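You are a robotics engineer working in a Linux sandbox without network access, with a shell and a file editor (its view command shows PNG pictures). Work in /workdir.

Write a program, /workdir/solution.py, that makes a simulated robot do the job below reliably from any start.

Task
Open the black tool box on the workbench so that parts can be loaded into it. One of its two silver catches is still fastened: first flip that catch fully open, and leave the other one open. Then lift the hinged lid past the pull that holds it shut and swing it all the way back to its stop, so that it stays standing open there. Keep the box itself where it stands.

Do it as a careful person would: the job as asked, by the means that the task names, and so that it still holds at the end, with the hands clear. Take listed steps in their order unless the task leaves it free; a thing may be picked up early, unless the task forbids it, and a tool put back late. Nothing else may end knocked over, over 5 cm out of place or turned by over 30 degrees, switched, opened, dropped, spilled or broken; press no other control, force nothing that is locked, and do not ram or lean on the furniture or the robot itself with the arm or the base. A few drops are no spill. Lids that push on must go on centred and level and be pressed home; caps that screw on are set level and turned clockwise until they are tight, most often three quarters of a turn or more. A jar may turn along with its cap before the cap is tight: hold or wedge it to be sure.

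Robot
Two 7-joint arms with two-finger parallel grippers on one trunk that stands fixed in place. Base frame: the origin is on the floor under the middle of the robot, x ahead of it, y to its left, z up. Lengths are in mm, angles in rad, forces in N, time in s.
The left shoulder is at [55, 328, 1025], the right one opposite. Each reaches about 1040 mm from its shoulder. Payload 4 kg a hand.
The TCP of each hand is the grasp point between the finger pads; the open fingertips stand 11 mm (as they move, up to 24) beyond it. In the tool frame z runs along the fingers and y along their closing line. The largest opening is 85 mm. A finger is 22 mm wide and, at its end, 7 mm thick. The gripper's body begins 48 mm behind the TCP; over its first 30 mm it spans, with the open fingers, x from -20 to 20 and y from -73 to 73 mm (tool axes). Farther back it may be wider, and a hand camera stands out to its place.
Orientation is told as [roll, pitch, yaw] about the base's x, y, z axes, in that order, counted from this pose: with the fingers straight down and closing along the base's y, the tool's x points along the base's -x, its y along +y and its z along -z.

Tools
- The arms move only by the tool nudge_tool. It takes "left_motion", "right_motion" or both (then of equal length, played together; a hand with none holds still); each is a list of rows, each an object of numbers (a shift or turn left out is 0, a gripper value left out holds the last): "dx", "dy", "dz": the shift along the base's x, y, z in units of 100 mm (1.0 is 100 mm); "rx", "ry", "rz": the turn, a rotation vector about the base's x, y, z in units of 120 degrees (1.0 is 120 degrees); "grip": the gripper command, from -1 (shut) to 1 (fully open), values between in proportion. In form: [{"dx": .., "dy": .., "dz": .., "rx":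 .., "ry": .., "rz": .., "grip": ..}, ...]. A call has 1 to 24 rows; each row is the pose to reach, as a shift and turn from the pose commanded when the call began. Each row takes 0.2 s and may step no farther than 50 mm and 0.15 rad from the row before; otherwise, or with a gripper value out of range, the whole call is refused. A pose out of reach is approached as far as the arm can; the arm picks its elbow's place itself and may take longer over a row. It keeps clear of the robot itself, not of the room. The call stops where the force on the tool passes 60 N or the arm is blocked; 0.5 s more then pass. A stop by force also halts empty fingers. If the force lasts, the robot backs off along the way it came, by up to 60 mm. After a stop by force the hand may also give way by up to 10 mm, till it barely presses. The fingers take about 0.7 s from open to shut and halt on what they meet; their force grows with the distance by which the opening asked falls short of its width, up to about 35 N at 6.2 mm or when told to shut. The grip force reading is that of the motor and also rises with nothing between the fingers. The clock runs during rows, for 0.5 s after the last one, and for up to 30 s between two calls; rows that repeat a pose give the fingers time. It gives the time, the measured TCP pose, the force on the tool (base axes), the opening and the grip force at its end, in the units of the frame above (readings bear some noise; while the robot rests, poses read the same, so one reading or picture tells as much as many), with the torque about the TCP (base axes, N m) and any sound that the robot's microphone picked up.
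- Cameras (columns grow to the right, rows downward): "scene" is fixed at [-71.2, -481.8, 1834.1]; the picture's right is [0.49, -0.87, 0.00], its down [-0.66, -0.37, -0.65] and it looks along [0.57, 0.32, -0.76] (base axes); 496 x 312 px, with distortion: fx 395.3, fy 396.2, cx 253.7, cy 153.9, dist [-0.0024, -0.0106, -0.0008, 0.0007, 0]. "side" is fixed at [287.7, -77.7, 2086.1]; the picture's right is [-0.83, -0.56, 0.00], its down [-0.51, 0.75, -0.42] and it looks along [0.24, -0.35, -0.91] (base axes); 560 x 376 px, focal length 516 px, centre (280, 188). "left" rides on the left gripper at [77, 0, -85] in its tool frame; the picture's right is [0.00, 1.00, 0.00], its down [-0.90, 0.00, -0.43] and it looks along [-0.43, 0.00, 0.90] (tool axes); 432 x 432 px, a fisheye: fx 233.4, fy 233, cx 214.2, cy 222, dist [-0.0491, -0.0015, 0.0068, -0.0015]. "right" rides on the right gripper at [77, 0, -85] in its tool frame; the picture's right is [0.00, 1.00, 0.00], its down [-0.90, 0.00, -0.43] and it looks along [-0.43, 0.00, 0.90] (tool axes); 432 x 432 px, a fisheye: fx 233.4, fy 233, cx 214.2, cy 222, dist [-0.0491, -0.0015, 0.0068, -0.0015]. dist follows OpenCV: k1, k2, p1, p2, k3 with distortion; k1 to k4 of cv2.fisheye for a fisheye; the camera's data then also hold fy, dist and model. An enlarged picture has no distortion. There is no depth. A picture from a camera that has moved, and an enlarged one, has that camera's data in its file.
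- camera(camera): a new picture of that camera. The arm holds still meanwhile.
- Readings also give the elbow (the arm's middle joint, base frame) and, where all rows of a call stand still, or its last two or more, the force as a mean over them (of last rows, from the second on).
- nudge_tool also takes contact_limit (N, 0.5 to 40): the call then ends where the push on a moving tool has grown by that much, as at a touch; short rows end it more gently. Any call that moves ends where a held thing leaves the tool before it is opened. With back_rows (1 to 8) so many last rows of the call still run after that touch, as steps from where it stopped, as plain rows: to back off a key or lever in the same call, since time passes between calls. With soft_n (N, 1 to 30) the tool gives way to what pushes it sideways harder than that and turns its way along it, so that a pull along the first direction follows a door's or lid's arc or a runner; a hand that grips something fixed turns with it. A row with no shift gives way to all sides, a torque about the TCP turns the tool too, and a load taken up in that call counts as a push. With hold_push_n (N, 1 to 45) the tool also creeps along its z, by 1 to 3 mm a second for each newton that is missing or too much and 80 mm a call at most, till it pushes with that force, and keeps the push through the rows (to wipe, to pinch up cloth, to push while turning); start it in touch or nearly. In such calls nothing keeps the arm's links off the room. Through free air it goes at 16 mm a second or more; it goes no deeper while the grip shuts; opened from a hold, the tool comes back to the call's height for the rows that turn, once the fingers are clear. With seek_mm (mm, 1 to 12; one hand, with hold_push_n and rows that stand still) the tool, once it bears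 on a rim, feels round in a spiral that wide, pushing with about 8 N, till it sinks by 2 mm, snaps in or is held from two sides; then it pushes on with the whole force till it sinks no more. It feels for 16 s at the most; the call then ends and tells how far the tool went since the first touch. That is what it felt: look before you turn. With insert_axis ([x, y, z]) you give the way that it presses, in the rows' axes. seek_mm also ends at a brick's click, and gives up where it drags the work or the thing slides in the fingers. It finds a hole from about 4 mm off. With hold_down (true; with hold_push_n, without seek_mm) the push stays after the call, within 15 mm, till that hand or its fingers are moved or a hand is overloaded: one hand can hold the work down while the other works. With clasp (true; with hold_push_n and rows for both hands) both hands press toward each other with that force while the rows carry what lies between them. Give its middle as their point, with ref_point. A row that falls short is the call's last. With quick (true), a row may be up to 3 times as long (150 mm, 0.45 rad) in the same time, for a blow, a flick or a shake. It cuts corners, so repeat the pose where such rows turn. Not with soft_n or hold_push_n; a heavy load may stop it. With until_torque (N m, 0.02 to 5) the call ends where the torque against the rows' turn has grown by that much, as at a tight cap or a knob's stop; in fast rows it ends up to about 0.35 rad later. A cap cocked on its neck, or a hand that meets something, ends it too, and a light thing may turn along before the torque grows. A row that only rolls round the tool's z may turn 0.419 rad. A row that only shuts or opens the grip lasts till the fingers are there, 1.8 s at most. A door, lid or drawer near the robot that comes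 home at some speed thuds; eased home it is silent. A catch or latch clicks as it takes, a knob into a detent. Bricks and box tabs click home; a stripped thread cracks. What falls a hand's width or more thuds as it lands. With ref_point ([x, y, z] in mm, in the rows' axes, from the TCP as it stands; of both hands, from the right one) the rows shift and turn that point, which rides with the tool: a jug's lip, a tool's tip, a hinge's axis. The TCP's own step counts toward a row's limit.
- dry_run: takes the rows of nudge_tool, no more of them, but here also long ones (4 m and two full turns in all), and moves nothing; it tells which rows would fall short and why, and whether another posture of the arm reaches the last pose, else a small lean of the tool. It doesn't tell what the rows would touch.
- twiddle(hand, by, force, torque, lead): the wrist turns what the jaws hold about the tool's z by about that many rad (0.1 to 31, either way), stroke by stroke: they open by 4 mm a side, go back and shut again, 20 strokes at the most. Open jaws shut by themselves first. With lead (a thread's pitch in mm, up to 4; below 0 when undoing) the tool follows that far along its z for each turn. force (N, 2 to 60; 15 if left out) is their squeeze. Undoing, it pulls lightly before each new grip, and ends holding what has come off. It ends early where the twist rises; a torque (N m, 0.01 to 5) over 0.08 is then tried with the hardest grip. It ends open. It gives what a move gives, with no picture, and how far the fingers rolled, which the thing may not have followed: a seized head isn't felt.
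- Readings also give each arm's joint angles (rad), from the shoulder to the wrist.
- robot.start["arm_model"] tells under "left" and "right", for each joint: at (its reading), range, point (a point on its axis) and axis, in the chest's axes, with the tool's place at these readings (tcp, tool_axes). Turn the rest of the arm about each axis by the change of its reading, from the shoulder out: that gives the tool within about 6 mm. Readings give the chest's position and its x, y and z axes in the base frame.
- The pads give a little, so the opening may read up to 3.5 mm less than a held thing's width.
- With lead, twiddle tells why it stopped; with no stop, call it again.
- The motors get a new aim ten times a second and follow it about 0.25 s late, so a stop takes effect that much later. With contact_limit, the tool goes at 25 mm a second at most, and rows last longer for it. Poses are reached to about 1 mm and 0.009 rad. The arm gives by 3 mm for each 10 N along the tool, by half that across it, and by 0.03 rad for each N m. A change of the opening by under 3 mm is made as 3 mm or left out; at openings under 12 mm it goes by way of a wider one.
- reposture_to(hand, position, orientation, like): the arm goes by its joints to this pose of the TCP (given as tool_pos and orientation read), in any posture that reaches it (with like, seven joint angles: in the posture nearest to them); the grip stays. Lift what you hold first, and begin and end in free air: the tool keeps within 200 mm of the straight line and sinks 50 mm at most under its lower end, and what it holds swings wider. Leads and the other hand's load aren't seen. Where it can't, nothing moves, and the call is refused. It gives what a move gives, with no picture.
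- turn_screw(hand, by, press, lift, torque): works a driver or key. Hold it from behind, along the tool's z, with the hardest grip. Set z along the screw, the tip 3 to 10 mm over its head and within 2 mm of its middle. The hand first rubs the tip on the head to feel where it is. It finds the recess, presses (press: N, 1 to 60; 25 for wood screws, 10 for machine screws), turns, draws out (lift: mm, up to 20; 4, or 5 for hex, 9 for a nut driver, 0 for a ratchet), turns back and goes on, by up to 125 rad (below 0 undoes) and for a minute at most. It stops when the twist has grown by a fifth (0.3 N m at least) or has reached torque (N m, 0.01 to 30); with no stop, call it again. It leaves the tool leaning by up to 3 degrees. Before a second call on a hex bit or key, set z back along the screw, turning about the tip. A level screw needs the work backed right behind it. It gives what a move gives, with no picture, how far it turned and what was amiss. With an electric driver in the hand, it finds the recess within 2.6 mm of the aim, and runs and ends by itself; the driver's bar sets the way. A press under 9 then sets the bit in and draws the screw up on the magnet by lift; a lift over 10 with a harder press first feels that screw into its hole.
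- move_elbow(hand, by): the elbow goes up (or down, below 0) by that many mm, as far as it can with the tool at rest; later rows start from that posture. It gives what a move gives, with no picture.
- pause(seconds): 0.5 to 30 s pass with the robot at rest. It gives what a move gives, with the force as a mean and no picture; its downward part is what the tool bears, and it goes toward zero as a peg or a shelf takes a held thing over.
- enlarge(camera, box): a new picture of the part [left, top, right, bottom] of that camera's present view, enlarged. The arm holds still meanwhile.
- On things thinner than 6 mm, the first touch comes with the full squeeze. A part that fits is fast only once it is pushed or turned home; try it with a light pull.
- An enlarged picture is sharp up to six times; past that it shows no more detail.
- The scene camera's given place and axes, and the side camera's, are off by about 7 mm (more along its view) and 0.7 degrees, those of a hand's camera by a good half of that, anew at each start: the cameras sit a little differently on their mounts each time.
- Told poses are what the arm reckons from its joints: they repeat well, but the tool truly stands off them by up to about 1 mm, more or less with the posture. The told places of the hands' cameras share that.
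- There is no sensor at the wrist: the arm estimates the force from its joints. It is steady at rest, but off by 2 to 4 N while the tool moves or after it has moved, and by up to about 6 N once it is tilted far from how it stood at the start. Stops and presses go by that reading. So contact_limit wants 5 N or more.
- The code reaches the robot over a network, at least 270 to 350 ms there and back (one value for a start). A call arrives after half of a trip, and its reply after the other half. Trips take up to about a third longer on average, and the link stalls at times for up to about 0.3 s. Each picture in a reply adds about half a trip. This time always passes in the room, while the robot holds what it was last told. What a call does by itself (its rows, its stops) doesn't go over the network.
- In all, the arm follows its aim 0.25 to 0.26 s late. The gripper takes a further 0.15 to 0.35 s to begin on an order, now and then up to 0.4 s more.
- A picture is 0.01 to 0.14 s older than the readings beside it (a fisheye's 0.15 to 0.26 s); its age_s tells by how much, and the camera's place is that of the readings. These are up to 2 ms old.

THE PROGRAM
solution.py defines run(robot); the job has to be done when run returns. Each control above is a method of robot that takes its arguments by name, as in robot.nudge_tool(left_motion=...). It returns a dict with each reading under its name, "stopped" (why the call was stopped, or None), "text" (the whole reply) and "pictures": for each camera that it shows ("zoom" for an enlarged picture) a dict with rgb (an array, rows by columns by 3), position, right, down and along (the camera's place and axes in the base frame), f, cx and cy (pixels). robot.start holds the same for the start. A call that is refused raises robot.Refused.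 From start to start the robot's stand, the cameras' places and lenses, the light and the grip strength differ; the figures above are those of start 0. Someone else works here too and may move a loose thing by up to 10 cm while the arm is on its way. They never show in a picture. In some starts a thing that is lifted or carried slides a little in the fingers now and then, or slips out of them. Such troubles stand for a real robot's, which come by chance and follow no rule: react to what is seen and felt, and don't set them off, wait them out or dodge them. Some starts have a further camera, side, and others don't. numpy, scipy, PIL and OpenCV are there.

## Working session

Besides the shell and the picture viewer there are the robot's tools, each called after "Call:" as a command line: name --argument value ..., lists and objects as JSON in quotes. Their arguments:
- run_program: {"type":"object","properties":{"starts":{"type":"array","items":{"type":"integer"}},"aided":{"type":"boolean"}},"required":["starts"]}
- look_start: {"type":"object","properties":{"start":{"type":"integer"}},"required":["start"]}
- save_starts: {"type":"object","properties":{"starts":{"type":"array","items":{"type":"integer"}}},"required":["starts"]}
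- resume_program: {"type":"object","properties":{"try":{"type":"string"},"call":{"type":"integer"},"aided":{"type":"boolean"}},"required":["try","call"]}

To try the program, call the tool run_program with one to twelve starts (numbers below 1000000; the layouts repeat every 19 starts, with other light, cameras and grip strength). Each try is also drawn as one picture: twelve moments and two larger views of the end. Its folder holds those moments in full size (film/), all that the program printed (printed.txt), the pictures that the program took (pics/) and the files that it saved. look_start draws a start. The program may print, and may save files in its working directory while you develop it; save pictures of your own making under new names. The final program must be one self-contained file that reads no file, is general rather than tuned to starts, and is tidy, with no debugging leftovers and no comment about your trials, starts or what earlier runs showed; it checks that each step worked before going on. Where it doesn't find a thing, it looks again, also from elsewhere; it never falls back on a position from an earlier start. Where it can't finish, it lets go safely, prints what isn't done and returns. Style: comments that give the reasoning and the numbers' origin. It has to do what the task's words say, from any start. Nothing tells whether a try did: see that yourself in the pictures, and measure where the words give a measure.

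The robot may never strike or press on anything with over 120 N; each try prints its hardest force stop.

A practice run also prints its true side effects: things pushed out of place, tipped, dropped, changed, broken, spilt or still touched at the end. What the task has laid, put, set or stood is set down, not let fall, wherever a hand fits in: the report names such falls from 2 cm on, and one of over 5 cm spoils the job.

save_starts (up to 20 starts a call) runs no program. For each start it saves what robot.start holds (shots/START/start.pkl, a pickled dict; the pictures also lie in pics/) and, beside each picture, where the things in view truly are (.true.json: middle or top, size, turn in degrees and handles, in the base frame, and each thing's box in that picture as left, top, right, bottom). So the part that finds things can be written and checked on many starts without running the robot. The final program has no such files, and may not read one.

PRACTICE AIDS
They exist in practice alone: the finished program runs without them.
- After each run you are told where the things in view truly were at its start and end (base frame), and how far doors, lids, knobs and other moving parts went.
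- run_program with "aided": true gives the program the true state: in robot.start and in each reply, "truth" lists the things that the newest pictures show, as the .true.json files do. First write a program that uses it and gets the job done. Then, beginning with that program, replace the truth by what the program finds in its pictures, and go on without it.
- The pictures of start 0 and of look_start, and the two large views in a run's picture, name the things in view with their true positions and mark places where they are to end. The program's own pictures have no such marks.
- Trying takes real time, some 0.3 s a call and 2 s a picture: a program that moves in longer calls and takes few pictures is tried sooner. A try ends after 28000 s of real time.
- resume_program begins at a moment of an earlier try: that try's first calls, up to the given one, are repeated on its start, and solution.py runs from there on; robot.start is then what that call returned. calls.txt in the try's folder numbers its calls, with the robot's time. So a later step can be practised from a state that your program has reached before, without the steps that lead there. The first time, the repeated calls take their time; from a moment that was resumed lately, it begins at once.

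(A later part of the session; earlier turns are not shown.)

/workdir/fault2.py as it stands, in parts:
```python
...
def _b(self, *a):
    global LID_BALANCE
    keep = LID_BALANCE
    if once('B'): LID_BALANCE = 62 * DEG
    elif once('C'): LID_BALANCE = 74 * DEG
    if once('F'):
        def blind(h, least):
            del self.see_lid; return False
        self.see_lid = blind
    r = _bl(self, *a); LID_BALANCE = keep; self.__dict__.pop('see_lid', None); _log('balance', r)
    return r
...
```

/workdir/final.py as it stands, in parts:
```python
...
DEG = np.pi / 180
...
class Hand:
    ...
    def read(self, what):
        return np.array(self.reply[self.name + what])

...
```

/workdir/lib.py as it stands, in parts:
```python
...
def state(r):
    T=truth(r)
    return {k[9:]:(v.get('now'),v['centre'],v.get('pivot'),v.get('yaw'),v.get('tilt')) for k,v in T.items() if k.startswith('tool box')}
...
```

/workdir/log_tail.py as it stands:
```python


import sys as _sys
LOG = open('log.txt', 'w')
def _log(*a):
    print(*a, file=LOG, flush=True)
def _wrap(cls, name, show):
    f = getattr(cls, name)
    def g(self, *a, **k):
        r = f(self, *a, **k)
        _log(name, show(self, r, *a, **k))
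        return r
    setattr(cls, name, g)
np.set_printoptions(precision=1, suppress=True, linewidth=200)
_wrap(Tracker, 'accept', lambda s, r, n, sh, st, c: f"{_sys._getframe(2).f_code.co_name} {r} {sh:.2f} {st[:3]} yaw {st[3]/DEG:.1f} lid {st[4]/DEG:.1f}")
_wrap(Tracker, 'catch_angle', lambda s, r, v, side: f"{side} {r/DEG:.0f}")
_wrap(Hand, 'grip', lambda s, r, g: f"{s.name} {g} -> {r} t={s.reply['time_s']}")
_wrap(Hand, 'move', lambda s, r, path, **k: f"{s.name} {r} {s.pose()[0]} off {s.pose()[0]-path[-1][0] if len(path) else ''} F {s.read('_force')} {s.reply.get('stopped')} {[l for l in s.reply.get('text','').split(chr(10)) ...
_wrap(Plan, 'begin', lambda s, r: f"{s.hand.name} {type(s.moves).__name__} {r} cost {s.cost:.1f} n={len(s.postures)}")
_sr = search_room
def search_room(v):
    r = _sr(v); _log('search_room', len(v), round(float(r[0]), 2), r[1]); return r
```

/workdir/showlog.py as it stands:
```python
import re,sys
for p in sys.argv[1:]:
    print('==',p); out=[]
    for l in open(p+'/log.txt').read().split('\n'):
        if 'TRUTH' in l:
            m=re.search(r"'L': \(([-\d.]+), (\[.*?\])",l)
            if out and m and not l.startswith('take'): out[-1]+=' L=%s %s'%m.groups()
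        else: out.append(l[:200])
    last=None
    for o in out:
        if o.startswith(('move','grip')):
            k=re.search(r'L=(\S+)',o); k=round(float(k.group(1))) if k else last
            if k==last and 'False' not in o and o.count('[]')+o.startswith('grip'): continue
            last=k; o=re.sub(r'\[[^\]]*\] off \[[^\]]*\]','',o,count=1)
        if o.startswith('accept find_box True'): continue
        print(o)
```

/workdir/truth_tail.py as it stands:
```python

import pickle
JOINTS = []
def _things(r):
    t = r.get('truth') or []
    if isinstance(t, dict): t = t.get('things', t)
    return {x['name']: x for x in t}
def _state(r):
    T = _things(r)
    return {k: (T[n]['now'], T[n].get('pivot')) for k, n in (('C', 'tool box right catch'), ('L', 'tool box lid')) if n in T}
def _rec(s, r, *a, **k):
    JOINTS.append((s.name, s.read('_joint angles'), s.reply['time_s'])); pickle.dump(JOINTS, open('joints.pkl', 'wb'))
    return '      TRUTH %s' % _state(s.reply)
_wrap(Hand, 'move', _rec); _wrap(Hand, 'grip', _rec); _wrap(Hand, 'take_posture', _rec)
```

```bash
cd /workdir && python3 showlog.py runs/012_start4 runs/012_start5 | cut -c1-150 | grep -E "==|FAULT|find_lid|L=" | head -50; (cat final.py log_tail.py truth_tail.py fault2.py; echo "PLAN=['','B','F']") > solution.py; python3 -m py_compile solution.py && echo ok
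```

```text
== runs/012_start4
move left True  F [-0.2  0.2  0.2] None [] L=-0.0 [895.0, 174.0, 928.0]
### FAULT E
move left False  F [ 1.5  0.8 -0.3] None [] L=-0.0 [895.0, 174.0, 928.0]
move right True  F [ 0.3 -1.2 -4.1] None [] L=12.6 [895.0, 173.0, 928.0]
accept find_lid True 0.81 [894.9 173.1 929.2] yaw 45.1 lid 10.0
move left True  F [-1.3  1.  -0.8] None [] L=12.5 [895.0, 173.0, 928.0]
move left True  F [-0.1  0.  -1.9] None [] L=18.3 [895.0, 173.0, 928.0]
accept find_lid True 0.71 [895.1 171.9 928.8] yaw 45.1 lid 18.1
### FAULT F
move left True  F [ 0.2  0.8 -0.3] None [] L=68.6 [895.0, 173.0, 928.0]
move left False  F [-0.3  2.   0.9] None [] L=68.6 [895.0, 173.0, 928.0]
move left False  F [0.6 0.7 0.1] None [] L=68.6 [895.0, 173.0, 928.0]
move left False  F [ 0.4  2.8 -2.8] None [] L=68.6 [895.0, 173.0, 928.0]
== runs/012_start5
move left True  F [ 0.  -0.2  0. ] None [] L=-0.0 [931.0, 209.0, 928.0]
### FAULT E
### FAULT A
accept find_lid True 0.86 [928.4 209.4 927.7] yaw 45.2 lid 0.4
move right True  F [ 1.1 -2.  -0.6] None [] L=12.7 [930.0, 207.0, 928.0]
accept find_lid True 0.86 [928.6 209.2 928.2] yaw 45.1 lid 11.5
move left True  F [ 3.2 -0.5 -4.9] None [] L=17.9 [930.0, 207.0, 928.0]
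accept find_lid True 0.70 [929.5 208.5 928. ] yaw 45.1 lid 17.9
### FAULT C
move left True  F [ 3.  -1.4 -1.4] None [] L=105.0 [930.0, 206.0, 928.0]
accept find_lid True 0.85 [929.  208.5 927. ] yaw 45.1 lid 105.5
accept find_lid True 0.85 [929.1 208.7 926.7] yaw 45.0 lid 105.2
ok
```

Call:
run_program --starts '[22,23,24]' --aided true

```text
start 22: the program ran to its end; ended at 171 s after 61 calls; force stops 0; side effects: none; picture: runs/025_start22/film.png
truly, at the start (base frame, mm): tool box right catch middle [489.0, -572.0, 953.0], turned to -0.0 degrees (shut 0.0, open 90.0); tool box lid middle [599.0, -460.0, 970.0], turned to -0.0 degrees (shut 0.0, open 105.0); glue bottle cap middle [410.0, 350.0, 960.0], turned 90.0 degrees; wood glue bottle middle [410.0, 350.0, 875.0], turned 90.0 degrees; wood scrap middle [454.0, 228.0, 808.0], turned 150.0 degrees; steel parts dish middle [470.0, 215.0, 816.0], turned 180.0 degrees; wood scrap middle [488.0, 227.0, 808.0], turned -160.0 degrees; wood scrap middle [455.0, 200.0, 808.0], turned -175.0 degrees; glue dish middle [540.0, 330.0, 813.0], turned 180.0 degrees; wood scrap middle [484.0, 199.0, 809.0], turned -105.0 degrees; hand brush middle [525.0, 100.0, 839.0], turned 180.0 degrees; tool box left catch middle [436.0, -348.0, 901.0], turned to 90.0 degrees (shut 0.0, open 90.0); glue cup middle [615.0, 370.0, 825.0], turned 180.0 degrees; drill direction switch middle [474.0, -44.0, 964.0], slid to 4.0 (shut -4.0, open 4.0); cordless drill middle [481.0, -40.0, 936.0], turned 0.0 degrees; drill trigger middle [502.0, -40.0, 952.0], slid to -0.0 (shut 0.0, open 9.0)
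truly, at the end (base frame, mm): tool box right catch middle [436.0, -572.0, 901.0], turned to 90.0 degrees (shut 0.0, open 90.0); tool box lid middle [774.0, -460.0, 1020.0], turned to 105.0 degrees (shut 0.0, open 105.0); tool box left catch middle [436.0, -348.0, 901.0], turned to 90.0 degrees (shut 0.0, open 90.0); drill direction switch middle [474.0, -44.0, 964.0], slid to 4.0 (shut -4.0, open 4.0); cordless drill middle [481.0, -40.0, 936.0], turned 0.0 degrees; drill chuck middle [577.0, -40.0, 996.0], turned to -0.0 degrees (shut 0.0, open 360.0); drill battery middle [480.0, -40.0, 823.0], turned 0.0 degrees; hand brush middle [525.0, 100.0, 839.0], turned 180.0 degrees; tool box middle [599.0, -460.0, 865.0], turned -90.0 degrees
truly, parts that move: tool box right catch turns from 0 (shut) to 90 (open) degrees: -0 at the start, -0 to 90 on the way, 90 at the end; tool box lid turns from 0 (shut) to 105 (open) degrees: -0 at the start, -0 to 105 on the way, 105 at the end; tool box left catch turns from 0 (shut) to 90 (open) degrees: 90 at the start, 90 to 90 on the way, 90 at the end; drill direction switch slides from -4 (shut) to 4 (open) mm: 4 at the start, 4 to 4 on the way, 4 at the end; drill trigger slides from 0 (shut) to 9 (open) mm: -0 at the start, -0 to -0 on the way, -0 at the end; spare bar clamp release tab turns from 0 (shut) to 18 (open) degrees: -0 at the start, -0 to -0 on the way, -0 at the end; drill chuck turns from 0 (shut) to 360 (open) degrees: -0 at the start, -0 to -0 on the way, -0 at the end
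Done: both catches are open and the lid stands at 104 degrees.

start 23: the program ran to its end; ended at 183 s after 67 calls; force stops 0; side effects: none; picture: runs/025_start23/film.png
truly, at the start (base frame, mm): tool box right catch middle [821.0, -58.0, 953.0], turned to -0.0 degrees (shut 0.0, open 90.0); tool box lid middle [820.0, 98.0, 970.0], turned to -0.0 degrees (shut 0.0, open 105.0); drill direction switch middle [437.0, 304.0, 964.0], slid to 4.0 (shut -4.0, open 4.0); cordless drill middle [439.0, 312.0, 936.0], turned 45.0 degrees; drill chuck middle [507.0, 380.0, 996.0], turned to -0.0 degrees (shut 0.0, open 360.0)
truly, at the end (base frame, mm): tool box right catch middle [782.0, -98.0, 901.0], turned to 90.0 degrees (shut 0.0, open 90.0); tool box lid middle [943.0, 220.0, 1020.0], turned to 105.0 degrees (shut 0.0, open 105.0); tool box left catch middle [625.0, 61.0, 901.0], turned to 90.0 degrees (shut 0.0, open 90.0); drill direction switch middle [437.0, 304.0, 964.0], slid to 4.0 (shut -4.0, open 4.0); drill chuck middle [507.0, 380.0, 996.0], turned to -0.0 degrees (shut 0.0, open 360.0); drill trigger middle [454.0, 327.0, 952.0], slid to -0.0 (shut 0.0, open 9.0); cordless drill middle [439.0, 312.0, 936.0], turned 45.0 degrees; aluminium ruler middle [1022.0, -194.0, 801.0], turned -132.0 degrees; short video lamp middle [638.0, -680.0, 793.0], turned -135.0 degrees; tool box middle [819.0, 97.0, 865.0], turned -45.0 degrees
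truly, parts that move: tool box right catch turns from 0 (shut) to 90 (open) degrees: -0 at the start, -0 to 90 on the way, 90 at the end; tool box lid turns from 0 (shut) to 105 (open) degrees: -0 at the start, -0 to 105 on the way, 105 at the end; drill direction switch slides from -4 (shut) to 4 (open) mm: 4 at the start, 4 to 4 on the way, 4 at the end; drill chuck turns from 0 (shut) to 360 (open) degrees: -0 at the start, -0 to -0 on the way, -0 at the end; tool box left catch turns from 0 (shut) to 90 (open) degrees: 90 at the start, 90 to 90 on the way, 90 at the end; drill trigger slides from 0 (shut) to 9 (open) mm: -0 at the start, -0 to -0 on the way, -0 at the end; spare bar clamp release tab turns from 0 (shut) to 18 (open) degrees: -0 at the start, -0 to -0 on the way, -0 at the end
Done: both catches are open and the lid stands at 105 degrees.

start 24: the program ran to its end; ended at 183 s after 64 calls; force stops 0; side effects: none; picture: runs/025_start24/film.png
truly, at the start (base frame, mm): tool box right catch middle [857.0, -23.0, 953.0], turned to -0.0 degrees (shut 0.0, open 90.0); tool box lid middle [855.0, 134.0, 970.0], turned to -0.0 degrees (shut 0.0, open 105.0); drill direction switch middle [473.0, 340.0, 964.0], slid to 4.0 (shut -4.0, open 4.0); cordless drill middle [474.0, 347.0, 936.0], turned 45.0 degrees; drill trigger middle [490.0, 362.0, 952.0], slid to -0.0 (shut 0.0, open 9.0); drill chuck middle [542.0, 415.0, 996.0], turned to -0.0 degrees (shut 0.0, open 360.0)
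truly, at the end (base frame, mm): tool box right catch middle [818.0, -62.0, 901.0], turned to 90.0 degrees (shut 0.0, open 90.0); tool box lid middle [979.0, 255.0, 1020.0], turned to 105.0 degrees (shut 0.0, open 105.0); tool box left catch middle [660.0, 97.0, 901.0], turned to 90.0 degrees (shut 0.0, open 90.0); drill direction switch middle [473.0, 340.0, 964.0], slid to 4.0 (shut -4.0, open 4.0); drill chuck middle [542.0, 415.0, 996.0], turned to -0.0 degrees (shut 0.0, open 360.0); drill trigger middle [490.0, 362.0, 952.0], slid to -0.0 (shut 0.0, open 9.0); cordless drill middle [474.0, 347.0, 936.0], turned 45.0 degrees; aluminium ruler middle [1057.0, -159.0, 801.0], turned -132.0 degrees; short video lamp middle [673.0, -645.0, 793.0], turned -135.0 degrees; tool box middle [855.0, 132.0, 865.0], turned -45.0 degrees
truly, parts that move: tool box right catch turns from 0 (shut) to 90 (open) degrees: -0 at the start, -0 to 90 on the way, 90 at the end; tool box lid turns from 0 (shut) to 105 (open) degrees: -0 at the start, -0 to 105 on the way, 105 at the end; drill direction switch slides from -4 (shut) to 4 (open) mm: 4 at the start, 4 to 4 on the way, 4 at the end; drill trigger slides from 0 (shut) to 9 (open) mm: -0 at the start, -0 to -0 on the way, -0 at the end; drill chuck turns from 0 (shut) to 360 (open) degrees: -0 at the start, -0 to -0 on the way, -0 at the end; tool box left catch turns from 0 (shut) to 90 (open) degrees: 90 at the start, 90 to 90 on the way, 90 at the end; spare bar clamp release tab turns from 0 (shut) to 18 (open) degrees: -0 at the start, -0 to -0 on the way, -0 at the end
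Done: both catches are open and the lid stands at 105 degrees.
```

```bash
cd /workdir && cp final.py solution.py; python3 showlog.py runs/025_start22 runs/025_start23 runs/025_start24 | cut -c1-170 | grep -vE "^begin|catch_angle|search_room"
```

```text
== runs/025_start22
move left True  F [-0.7  1.   1.4] None [] L=-0.0 [706.0, -460.0, 928.0]
accept find_box False 0.53 [ 705.7 -460.   927.9] yaw -0.1 lid 0.0
move left True  F [-1.4  0.7 -2.9] None [] L=12.4 [705.0, -460.0, 928.0]
move right True  F [-2.   0.7 -3.6] None [] L=18.0 [705.0, -460.0, 928.0]
move right True  F [-3.1 -0.3 -1.2] None [] L=68.4 [705.0, -460.0, 928.0]
accept find_lid True 0.80 [ 706.8 -460.4  927.9] yaw 0.1 lid 68.6
balance None
move right True  F [0.2 0.5 0.5] None [] L=103.6 [705.0, -460.0, 928.0]
grip right 40 -> 40.0 t=163.8 L=105.0 [705.0, -460.0, 928.0]
accept find_lid True 0.89 [ 707.4 -460.4  927.6] yaw 0.3 lid 104.4

== runs/025_start23
move left True  F [0.  0.  0.1] None [] L=-0.0 [895.0, 174.0, 928.0]
move right True  F [-0.9  0.4 -0.3] None [] L=12.4 [895.0, 172.0, 928.0]
move left True  F [ 0.9 -0.4 -2.5] None [] L=18.4 [895.0, 172.0, 928.0]
### FAULT B
move left True  F [ 0.2  0.6 -0.7] None [] L=62.9 [895.0, 172.0, 928.0]
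move left True  F [ 2.4  2.1 -0.9] None [] L=52.6 [895.0, 172.0, 928.0]
accept find_lid True 0.83 [893.6 171.2 929.6] yaw 44.5 lid 51.5
move left True  F [ 0.7 -0.2  0.2] None [] L=64.8 [895.0, 172.0, 928.0]
move left True  F [ 1.6 -0.2 -0.6] None [] L=54.5 [895.0, 172.0, 928.0]
accept find_lid True 0.82 [893.7 171.4 929. ] yaw 44.4 lid 53.7
move left True  F [ 0.6  0.5 -1.3] None [] L=66.9 [895.0, 172.0, 928.0]
accept find_lid True 0.83 [894.1 172.6 928.1] yaw 45.1 lid 66.7
balance None
move left True  F [ 3.7 -0.5  2.6] None [] L=104.1 [895.0, 172.0, 928.0]
grip left 40 -> 39.9 t=175.4 L=105.0 [895.0, 172.0, 928.0]
accept find_lid True 0.88 [893.7 173.1 927.6] yaw 45.2 lid 104.9

== runs/025_start24
move left True  F [0.  0.  0.1] None [] L=-0.0 [931.0, 209.0, 928.0]
move right True  F [-1.1 -0.2 -1.9] None [] L=12.5 [930.0, 207.0, 928.0]
move left True  F [-1.  -2.3 -4.8] None [] L=17.5 [930.0, 207.0, 928.0]
move right True  F [1.3 1.7 2.8] None [] L=17.4 [930.0, 207.0, 928.0]
move right True  F [0.3 1.6 2.2] None [] L=17.5 [930.0, 207.0, 928.0]
grip right 85.0 -> 85.1 t=127.0 L=17.4 [930.0, 207.0, 928.0]
### FAULT F
move left True  F [ 1.  -2.1 -3.2] None [] L=67.5 [930.0, 207.0, 928.0]
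accept find_lid True 0.83 [929.3 207.9 926.9] yaw 44.9 lid 67.8
balance None
move left True  F [ 3.  -0.1  0.5] None [] L=104.2 [930.0, 207.0, 928.0]
grip left 40 -> 39.9 t=174.9 L=105.0 [930.0, 207.0, 928.0]
accept find_lid True 0.87 [929.1 208.7 926.5] yaw 45.1 lid 105.3
```

View /workdir/runs/012_start4/pics/070_right.png

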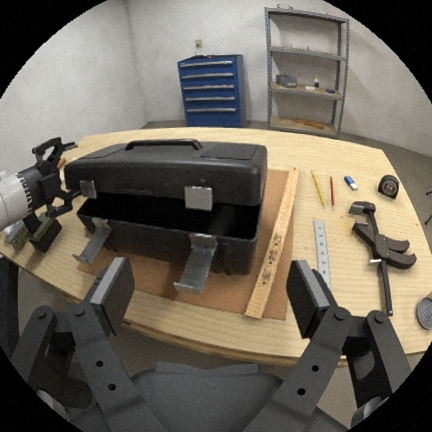

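```bash
cd /workdir && sed -i "s/    elif once('C'): LID_BALANCE = 74 \* DEG/    elif once('C'): LID_BALANCE = 74 * DEG\n    elif once('I'): LID_BALANCE = 56 * DEG/" fault2.py && (cat final.py log_tail.py truth_tail.py fault2.py; echo "PLAN=['I','I','I']") > solution.py; python3 -m py_compile solution.py && grep -n "once('I')" solution.py
```

```text
1024:    elif once('I'): LID_BALANCE = 56 * DEG
```

Call:
run_program --starts '[22,23]' --aided true

```text
start 22: the program ran to its end; ended at 290 s after 102 calls; force stops 0; side effects: none; picture: runs/026_start22/film.png
truly, at the start (base frame, mm): tool box right catch middle [489.0, -572.0, 953.0], turned to -0.0 degrees (shut 0.0, open 90.0); tool box lid middle [599.0, -460.0, 970.0], turned to -0.0 degrees (shut 0.0, open 105.0); glue bottle cap middle [410.0, 350.0, 960.0], turned 90.0 degrees; wood glue bottle middle [410.0, 350.0, 875.0], turned 90.0 degrees; wood scrap middle [454.0, 228.0, 808.0], turned 150.0 degrees; steel parts dish middle [470.0, 215.0, 816.0], turned 180.0 degrees; wood scrap middle [488.0, 227.0, 808.0], turned -160.0 degrees; wood scrap middle [455.0, 200.0, 808.0], turned -175.0 degrees; glue dish middle [540.0, 330.0, 813.0], turned 180.0 degrees; wood scrap middle [484.0, 199.0, 809.0], turned -105.0 degrees; hand brush middle [525.0, 100.0, 839.0], turned 180.0 degrees; tool box left catch middle [436.0, -348.0, 901.0], turned to 90.0 degrees (shut 0.0, open 90.0); glue cup middle [615.0, 370.0, 825.0], turned 180.0 degrees; drill direction switch middle [474.0, -44.0, 964.0], slid to 4.0 (shut -4.0, open 4.0); cordless drill middle [481.0, -40.0, 936.0], turned 0.0 degrees; drill trigger middle [502.0, -40.0, 952.0], slid to -0.0 (shut 0.0, open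 9.0)
truly, at the end (base frame, mm): tool box right catch middle [436.0, -573.0, 901.0], turned to 90.0 degrees (shut 0.0, open 90.0); tool box lid middle [774.0, -461.0, 1020.0], turned to 105.0 degrees (shut 0.0, open 105.0); tool box left catch middle [435.0, -349.0, 901.0], turned to 90.0 degrees (shut 0.0, open 90.0); drill direction switch middle [474.0, -44.0, 964.0], slid to 4.0 (shut -4.0, open 4.0); cordless drill middle [481.0, -40.0, 936.0], turned 0.0 degrees; drill chuck middle [577.0, -40.0, 996.0], turned to -0.0 degrees (shut 0.0, open 360.0); drill battery middle [480.0, -40.0, 823.0], turned 0.0 degrees; hand brush middle [525.0, 100.0, 839.0], turned 180.0 degrees; tool box middle [599.0, -461.0, 865.0], turned -90.0 degrees
truly, parts that move: tool box right catch turns from 0 (shut) to 90 (open) degrees: -0 at the start, -0 to 90 on the way, 90 at the end; tool box lid turns from 0 (shut) to 105 (open) degrees: -0 at the start, -0 to 105 on the way, 105 at the end; tool box left catch turns from 0 (shut) to 90 (open) degrees: 90 at the start, 90 to 90 on the way, 90 at the end; drill direction switch slides from -4 (shut) to 4 (open) mm: 4 at the start, 4 to 4 on the way, 4 at the end; drill trigger slides from 0 (shut) to 9 (open) mm: -0 at the start, -0 to -0 on the way, -0 at the end; spare bar clamp release tab turns from 0 (shut) to 18 (open) degrees: -0 at the start, -0 to -0 on the way, -0 at the end; drill chuck turns from 0 (shut) to 360 (open) degrees: -0 at the start, -0 to -0 on the way, -0 at the end
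Done: both catches are open and the lid stands at 105 degrees.

start 23: the program ran to its end; ended at 299 s after 102 calls; force stops 0; side effects: none; picture: runs/026_start23/film.png
truly, at the start (base frame, mm): tool box right catch middle [821.0, -58.0, 953.0], turned to -0.0 degrees (shut 0.0, open 90.0); tool box lid middle [820.0, 98.0, 970.0], turned to -0.0 degrees (shut 0.0, open 105.0); drill direction switch middle [437.0, 304.0, 964.0], slid to 4.0 (shut -4.0, open 4.0); cordless drill middle [439.0, 312.0, 936.0], turned 45.0 degrees; drill chuck middle [507.0, 380.0, 996.0], turned to -0.0 degrees (shut 0.0, open 360.0)
truly, at the end (base frame, mm): tool box right catch middle [783.0, -98.0, 901.0], turned to 90.0 degrees (shut 0.0, open 90.0); tool box lid middle [943.0, 220.0, 1020.0], turned to 105.0 degrees (shut 0.0, open 105.0); tool box left catch middle [625.0, 61.0, 901.0], turned to 90.0 degrees (shut 0.0, open 90.0); drill direction switch middle [437.0, 304.0, 964.0], slid to 4.0 (shut -4.0, open 4.0); drill chuck middle [507.0, 380.0, 996.0], turned to -0.0 degrees (shut 0.0, open 360.0); drill trigger middle [454.0, 327.0, 952.0], slid to -0.0 (shut 0.0, open 9.0); cordless drill middle [439.0, 312.0, 936.0], turned 45.0 degrees; aluminium ruler middle [1022.0, -194.0, 801.0], turned -132.0 degrees; short video lamp middle [638.0, -680.0, 793.0], turned -135.0 degrees; tool box middle [820.0, 97.0, 865.0], turned -45.0 degrees
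truly, parts that move: tool box right catch turns from 0 (shut) to 90 (open) degrees: -0 at the start, -0 to 90 on the way, 90 at the end; tool box lid turns from 0 (shut) to 105 (open) degrees: -0 at the start, -0 to 105 on the way, 105 at the end; drill direction switch slides from -4 (shut) to 4 (open) mm: 4 at the start, 4 to 4 on the way, 4 at the end; drill chuck turns from 0 (shut) to 360 (open) degrees: -0 at the start, -0 to -0 on the way, -0 at the end; tool box left catch turns from 0 (shut) to 90 (open) degrees: 90 at the start, 90 to 90 on the way, 90 at the end; drill trigger slides from 0 (shut) to 9 (open) mm: -0 at the start, -0 to -0 on the way, -0 at the end; spare bar clamp release tab turns from 0 (shut) to 18 (open) degrees: -0 at the start, -0 to -0 on the way, -0 at the end
Done: both catches are open and the lid stands at 105 degrees.
```

```bash
cd /workdir && cp final.py solution.py; python3 showlog.py runs/026_start22 runs/026_start23 | cut -c1-150 | grep -vE "^begin|catch_angle|search_room"; sed -n 528,552p final.py; sed -n 904,945p final.py
```

```text
== runs/026_start22
move left True  F [-0.4  1.1  1.5] None [] L=-0.0 [706.0, -460.0, 928.0]
accept find_box False 0.55 [ 705.1 -460.7  927.2] yaw -0.2 lid 0.0
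move left True  F [-1.7 -0.1 -2.8] None [] L=12.0 [705.0, -461.0, 928.0]
move right True  F [-2.6  1.3 -3.8] None [] L=17.6 [705.0, -461.0, 928.0]
### FAULT I
move right True  F [-2.3  0.1 -1.7] None [] L=55.6 [705.0, -461.0, 928.0]
move right True  F [-2.   0.8 -0.7] None [] L=45.7 [705.0, -461.0, 928.0]
accept find_lid True 0.77 [ 704.8 -457.6  926.6] yaw 0.4 lid 44.2
move right True  F [-1.2  0.1 -2.6] None [] L=57.7 [705.0, -461.0, 928.0]
move right True  F [ 1.2  1.3 -2.1] None [] L=47.6 [705.0, -461.0, 928.0]
accept find_lid True 0.77 [ 705.4 -458.4  926.2] yaw 0.3 lid 46.2
move right True  F [-2.4  0.2 -2. ] None [] L=59.9 [705.0, -461.0, 928.0]
move right True  F [-0.6  2.  -1.5] None [] L=49.4 [705.0, -461.0, 928.0]
accept find_lid True 0.75 [ 705.3 -460.   925.9] yaw 0.4 lid 50.1
move right True  F [-2.2  1.5 -1.9] None [] L=61.6 [705.0, -461.0, 928.0]
move right True  F [ 0.6  1.8 -0.8] None [] L=51.2 [705.0, -461.0, 928.0]
accept find_lid True 0.78 [ 705.7 -459.9  925.6] yaw 0.2 lid 51.2
move right True  F [-0.3  1.6 -2.1] None ['heard: click'] L=-0.0 [705.0, -461.0, 928.0]
accept find_lid True 0.84 [ 705.1 -459.6  926. ] yaw 0.1 lid 1.0
balance None
accept find_box False 0.56 [ 704.9 -461.8  927.5] yaw -0.1 lid 0.1
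move left True  F [-2.   0.4 -3.8] None [] L=12.3 [705.0, -461.0, 928.0]
move right True  F [-1.4  0.4 -4. ] None [] L=17.8 [705.0, -461.0, 928.0]
move right True  F [-1.8  1.  -2.2] None [] L=68.0 [705.0, -461.0, 928.0]
accept find_lid True 0.80 [ 704.9 -462.3  927.5] yaw 0.2 lid 68.3
balance None
move right True  F [0.3 1.  3. ] None [] L=104.0 [705.0, -461.0, 928.0]
grip right 40 -> 40.0 t=282.6 L=105.0 [705.0, -461.0, 928.0]
accept find_lid True 0.90 [ 705.1 -461.9  927.1] yaw -0.0 lid 105.1

== runs/026_start23
move left True  F [ 0.   0.  -0.1] None [] L=-0.0 [895.0, 174.0, 928.0]
move right True  F [-3.   0.7  0.4] None [] L=12.8 [895.0, 171.0, 928.0]
move left True  F [ 0.8 -0.8 -3.2] None [] L=18.7 [895.0, 172.0, 928.0]
move right True  F [-0.6  2.5  2.4] None [] L=18.5 [895.0, 172.0, 928.0]
### FAULT I
move left True  F [-0.3 -0.7 -0.5] None [] L=57.0 [895.0, 172.0, 928.0]
move left True  F [ 0.2 -1.5  0.3] None [] L=46.8 [895.0, 172.0, 928.0]
accept find_lid True 0.82 [892.3 171.1 930.5] yaw 44.4 lid 45.7
move left True  F [ 0.1  0.  -0.5] None [] L=59.0 [895.0, 172.0, 928.0]
move left True  F [0.9 0.1 1.5] None [] L=48.8 [895.0, 172.0, 928.0]
accept find_lid True 0.82 [892.2 171.4 930.2] yaw 44.4 lid 47.7
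move left True  F [-0.3  1.   0.2] None [] L=60.9 [895.0, 172.0, 928.0]
move left True  F [ 2.3  1.7 -0.2] None [] L=50.6 [895.0, 172.0, 928.0]
accept find_lid True 0.86 [892.4 171.3 929.7] yaw 44.5 lid 49.8
move left True  F [0.5 0.5 0.9] None [] L=62.9 [895.0, 172.0, 928.0]
move left True  F [-1.2  1.   0.3] None [] L=52.5 [895.0, 172.0, 928.0]
accept find_lid True 0.85 [892.5 171.9 929.2] yaw 44.7 lid 51.7
move left True  F [0.3 1.  0.6] None ['heard: click'] L=-0.0 [894.0, 171.0, 928.0]
accept find_lid True 0.91 [891.3 172.7 929.3] yaw 46.0 lid 0.5
balance None
move right True  F [-3.9  1.5  0.4] None [] L=12.9 [894.0, 171.0, 928.0]
move left True  F [ 1.6 -0.6 -1.2] None [] L=18.6 [894.0, 172.0, 928.0]
move right True  F [-1.6  3.   2.4] None [] L=18.5 [894.0, 172.0, 928.0]
move left True  F [-0.2  0.5  1.1] None [] L=69.5 [894.0, 172.0, 928.0]
accept find_lid True 0.82 [892.7 172.  930.1] yaw 45.0 lid 69.1
balance None
move left True  F [ 0.1 -0.5 -9. ] None [] L=103.8 [895.0, 172.0, 928.0]
grip left 40 -> 39.9 t=291.3 L=105.0 [895.0, 172.0, 928.0]
accept find_lid True 0.88 [893.6 173.1 929. ] yaw 45.4 lid 105.1


    def find_lid(self, view, hand, least):
        """Find the lid's angle by a fit from every fifth degree. The box may have slid by 20 mm.

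        Under the angle `least` nothing holds the lid up, so there it can only be shut. An arm may hide
        a third of the outline, so a match on half of it will do.
        """
        # A wide search follows a box that has slid; a narrow one keeps to faint edges.
        wide, narrow = (25, 18, 12, 8, 5, 3, 2), (5, 4, 3, 2)
        prior, fits = self.loosened(20, 5 * DEG), []
        for angle, reaches in product(np.linspace(0, LID_STOP, 22), (wide, narrow)):
            guess = np.r_[self.state[:4], angle, self.state[5:]]
            share, state, covariance = self.fit(view, hand, guess, prior, reaches)
            # Where the front wall shines, the rim passes for the outline, some 15 degrees too low.
            if share and not 5 * DEG < state[4] < least - 2 * DEG:
                # A fit may also settle on the rim's inner edges, but the step in light is smaller there.
                points, normals, _ = box_edges(view, state)
                inner, outer = view.sample(view.light, np.stack([points - 4 * normals, points + 4 * normals]))
                fits.append((share * np.nansum(outer - inner) / len(points), share, state, covariance))
        return bool(fits) and self.accept(0.5, *max(fits, key=lambda entry: entry[0])[1:])

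    def gap_shows(self, view, side):
        """Whether the lid is ajar, seen on that half of the box. From the front, its outline hardly tells."""
        # Just over the rim, the gap has a fifth of the light of the wall under it, and a shut lid has
        # about as much as that wall. The lower quartile leaves out the catches and other bright spots.
        self.go(carrier, *way_down, backed(way_down[-1], 70), step=8)
        self.go(carrier, lid.far)

    def balance_lid(self, carrier, lid, watcher):
        """Push the lid up till it stays by itself, else let it down. Ends with its angle measured."""
        start = LID_AJAR + 6 * DEG
        for top in LID_BALANCE + np.arange(TRIES) * 2 * DEG:
            if not self.go(carrier, *lid.push(start, top), step=8):
                break
            # The finger goes back along the rim's arc, so a lid that follows rests where it did before.
            start = top - 10 * DEG
            self.go(carrier, *lid.push(top, start), step=8)
            if not (self.see_lid(watcher, start) and self.tracker.lid_is_up):
                break
            if self.tracker.lid > top - 5 * DEG:
                return
        self.lower_lid(carrier, lid, start)
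        self.check_lid(watcher)

    def lay_lid_back(self, carrier, lid, watcher):
        """Carry the standing lid to its stop and take the hand away. Ends with its angle measured."""
        # It stands only near its balance, so a higher reading may be an error. If the lid has really
        # gone on, the fingers only shut on air.
        angle = self.tracker.lid if self.tracker.lid < LID_BALANCE + 6 * DEG else LID_BALANCE
        grasp = lid.astride(angle)
        if (self.go(carrier, backed(grasp, 40), step=10)
                and self.go(carrier, grasp, step=8, contact_limit=TOUCH)):
            carrier.grip(20)
            # The wall is 4 mm thick; empty fingers read 0.
            if 1 < carrier.grip(0) < 10:
                self.go(carrier, *lid.carry(angle), step=8)
            carrier.grip(40)
        carrier.move([backed(carrier.aim, 100)], step=15)
        carrier.grip(OPEN)
        self.go(carrier, lid.away)
        self.check_lid(watcher)

    def open_lid(self):
        """Open the shut lid; start over, from a new survey, where it stays shut or is let down again."""
        for attempt in range(TRIES):
            if attempt:
                self.open_catches()
```

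```bash
cd /workdir && python3 - <<'E'
s=open('final.py').read()
old='''            # Where the front wall shines, the rim passes for the outline, some 15 degrees too low.
            if share and not 5 * DEG < state[4] < least - 2 * DEG:
'''
new='''            # Where the front wall shines, the rim passes for the outline of a lid 15 degrees lower,
            # so drop the angles at which it cannot rest, less a few degrees for the fit's error.
            if share and not 5 * DEG < state[4] < least - 3 * DEG:
'''
assert old in s; s=s.replace(old,new)
open('final.py','w').write(s)
E
cp final.py solution.py; awk 'length>110' solution.py; python3 -m py_compile solution.py && echo ok; python3 -m pyflakes solution.py 2>/dev/null; wc -l solution.py
```

```text
ok
974 solution.py
```

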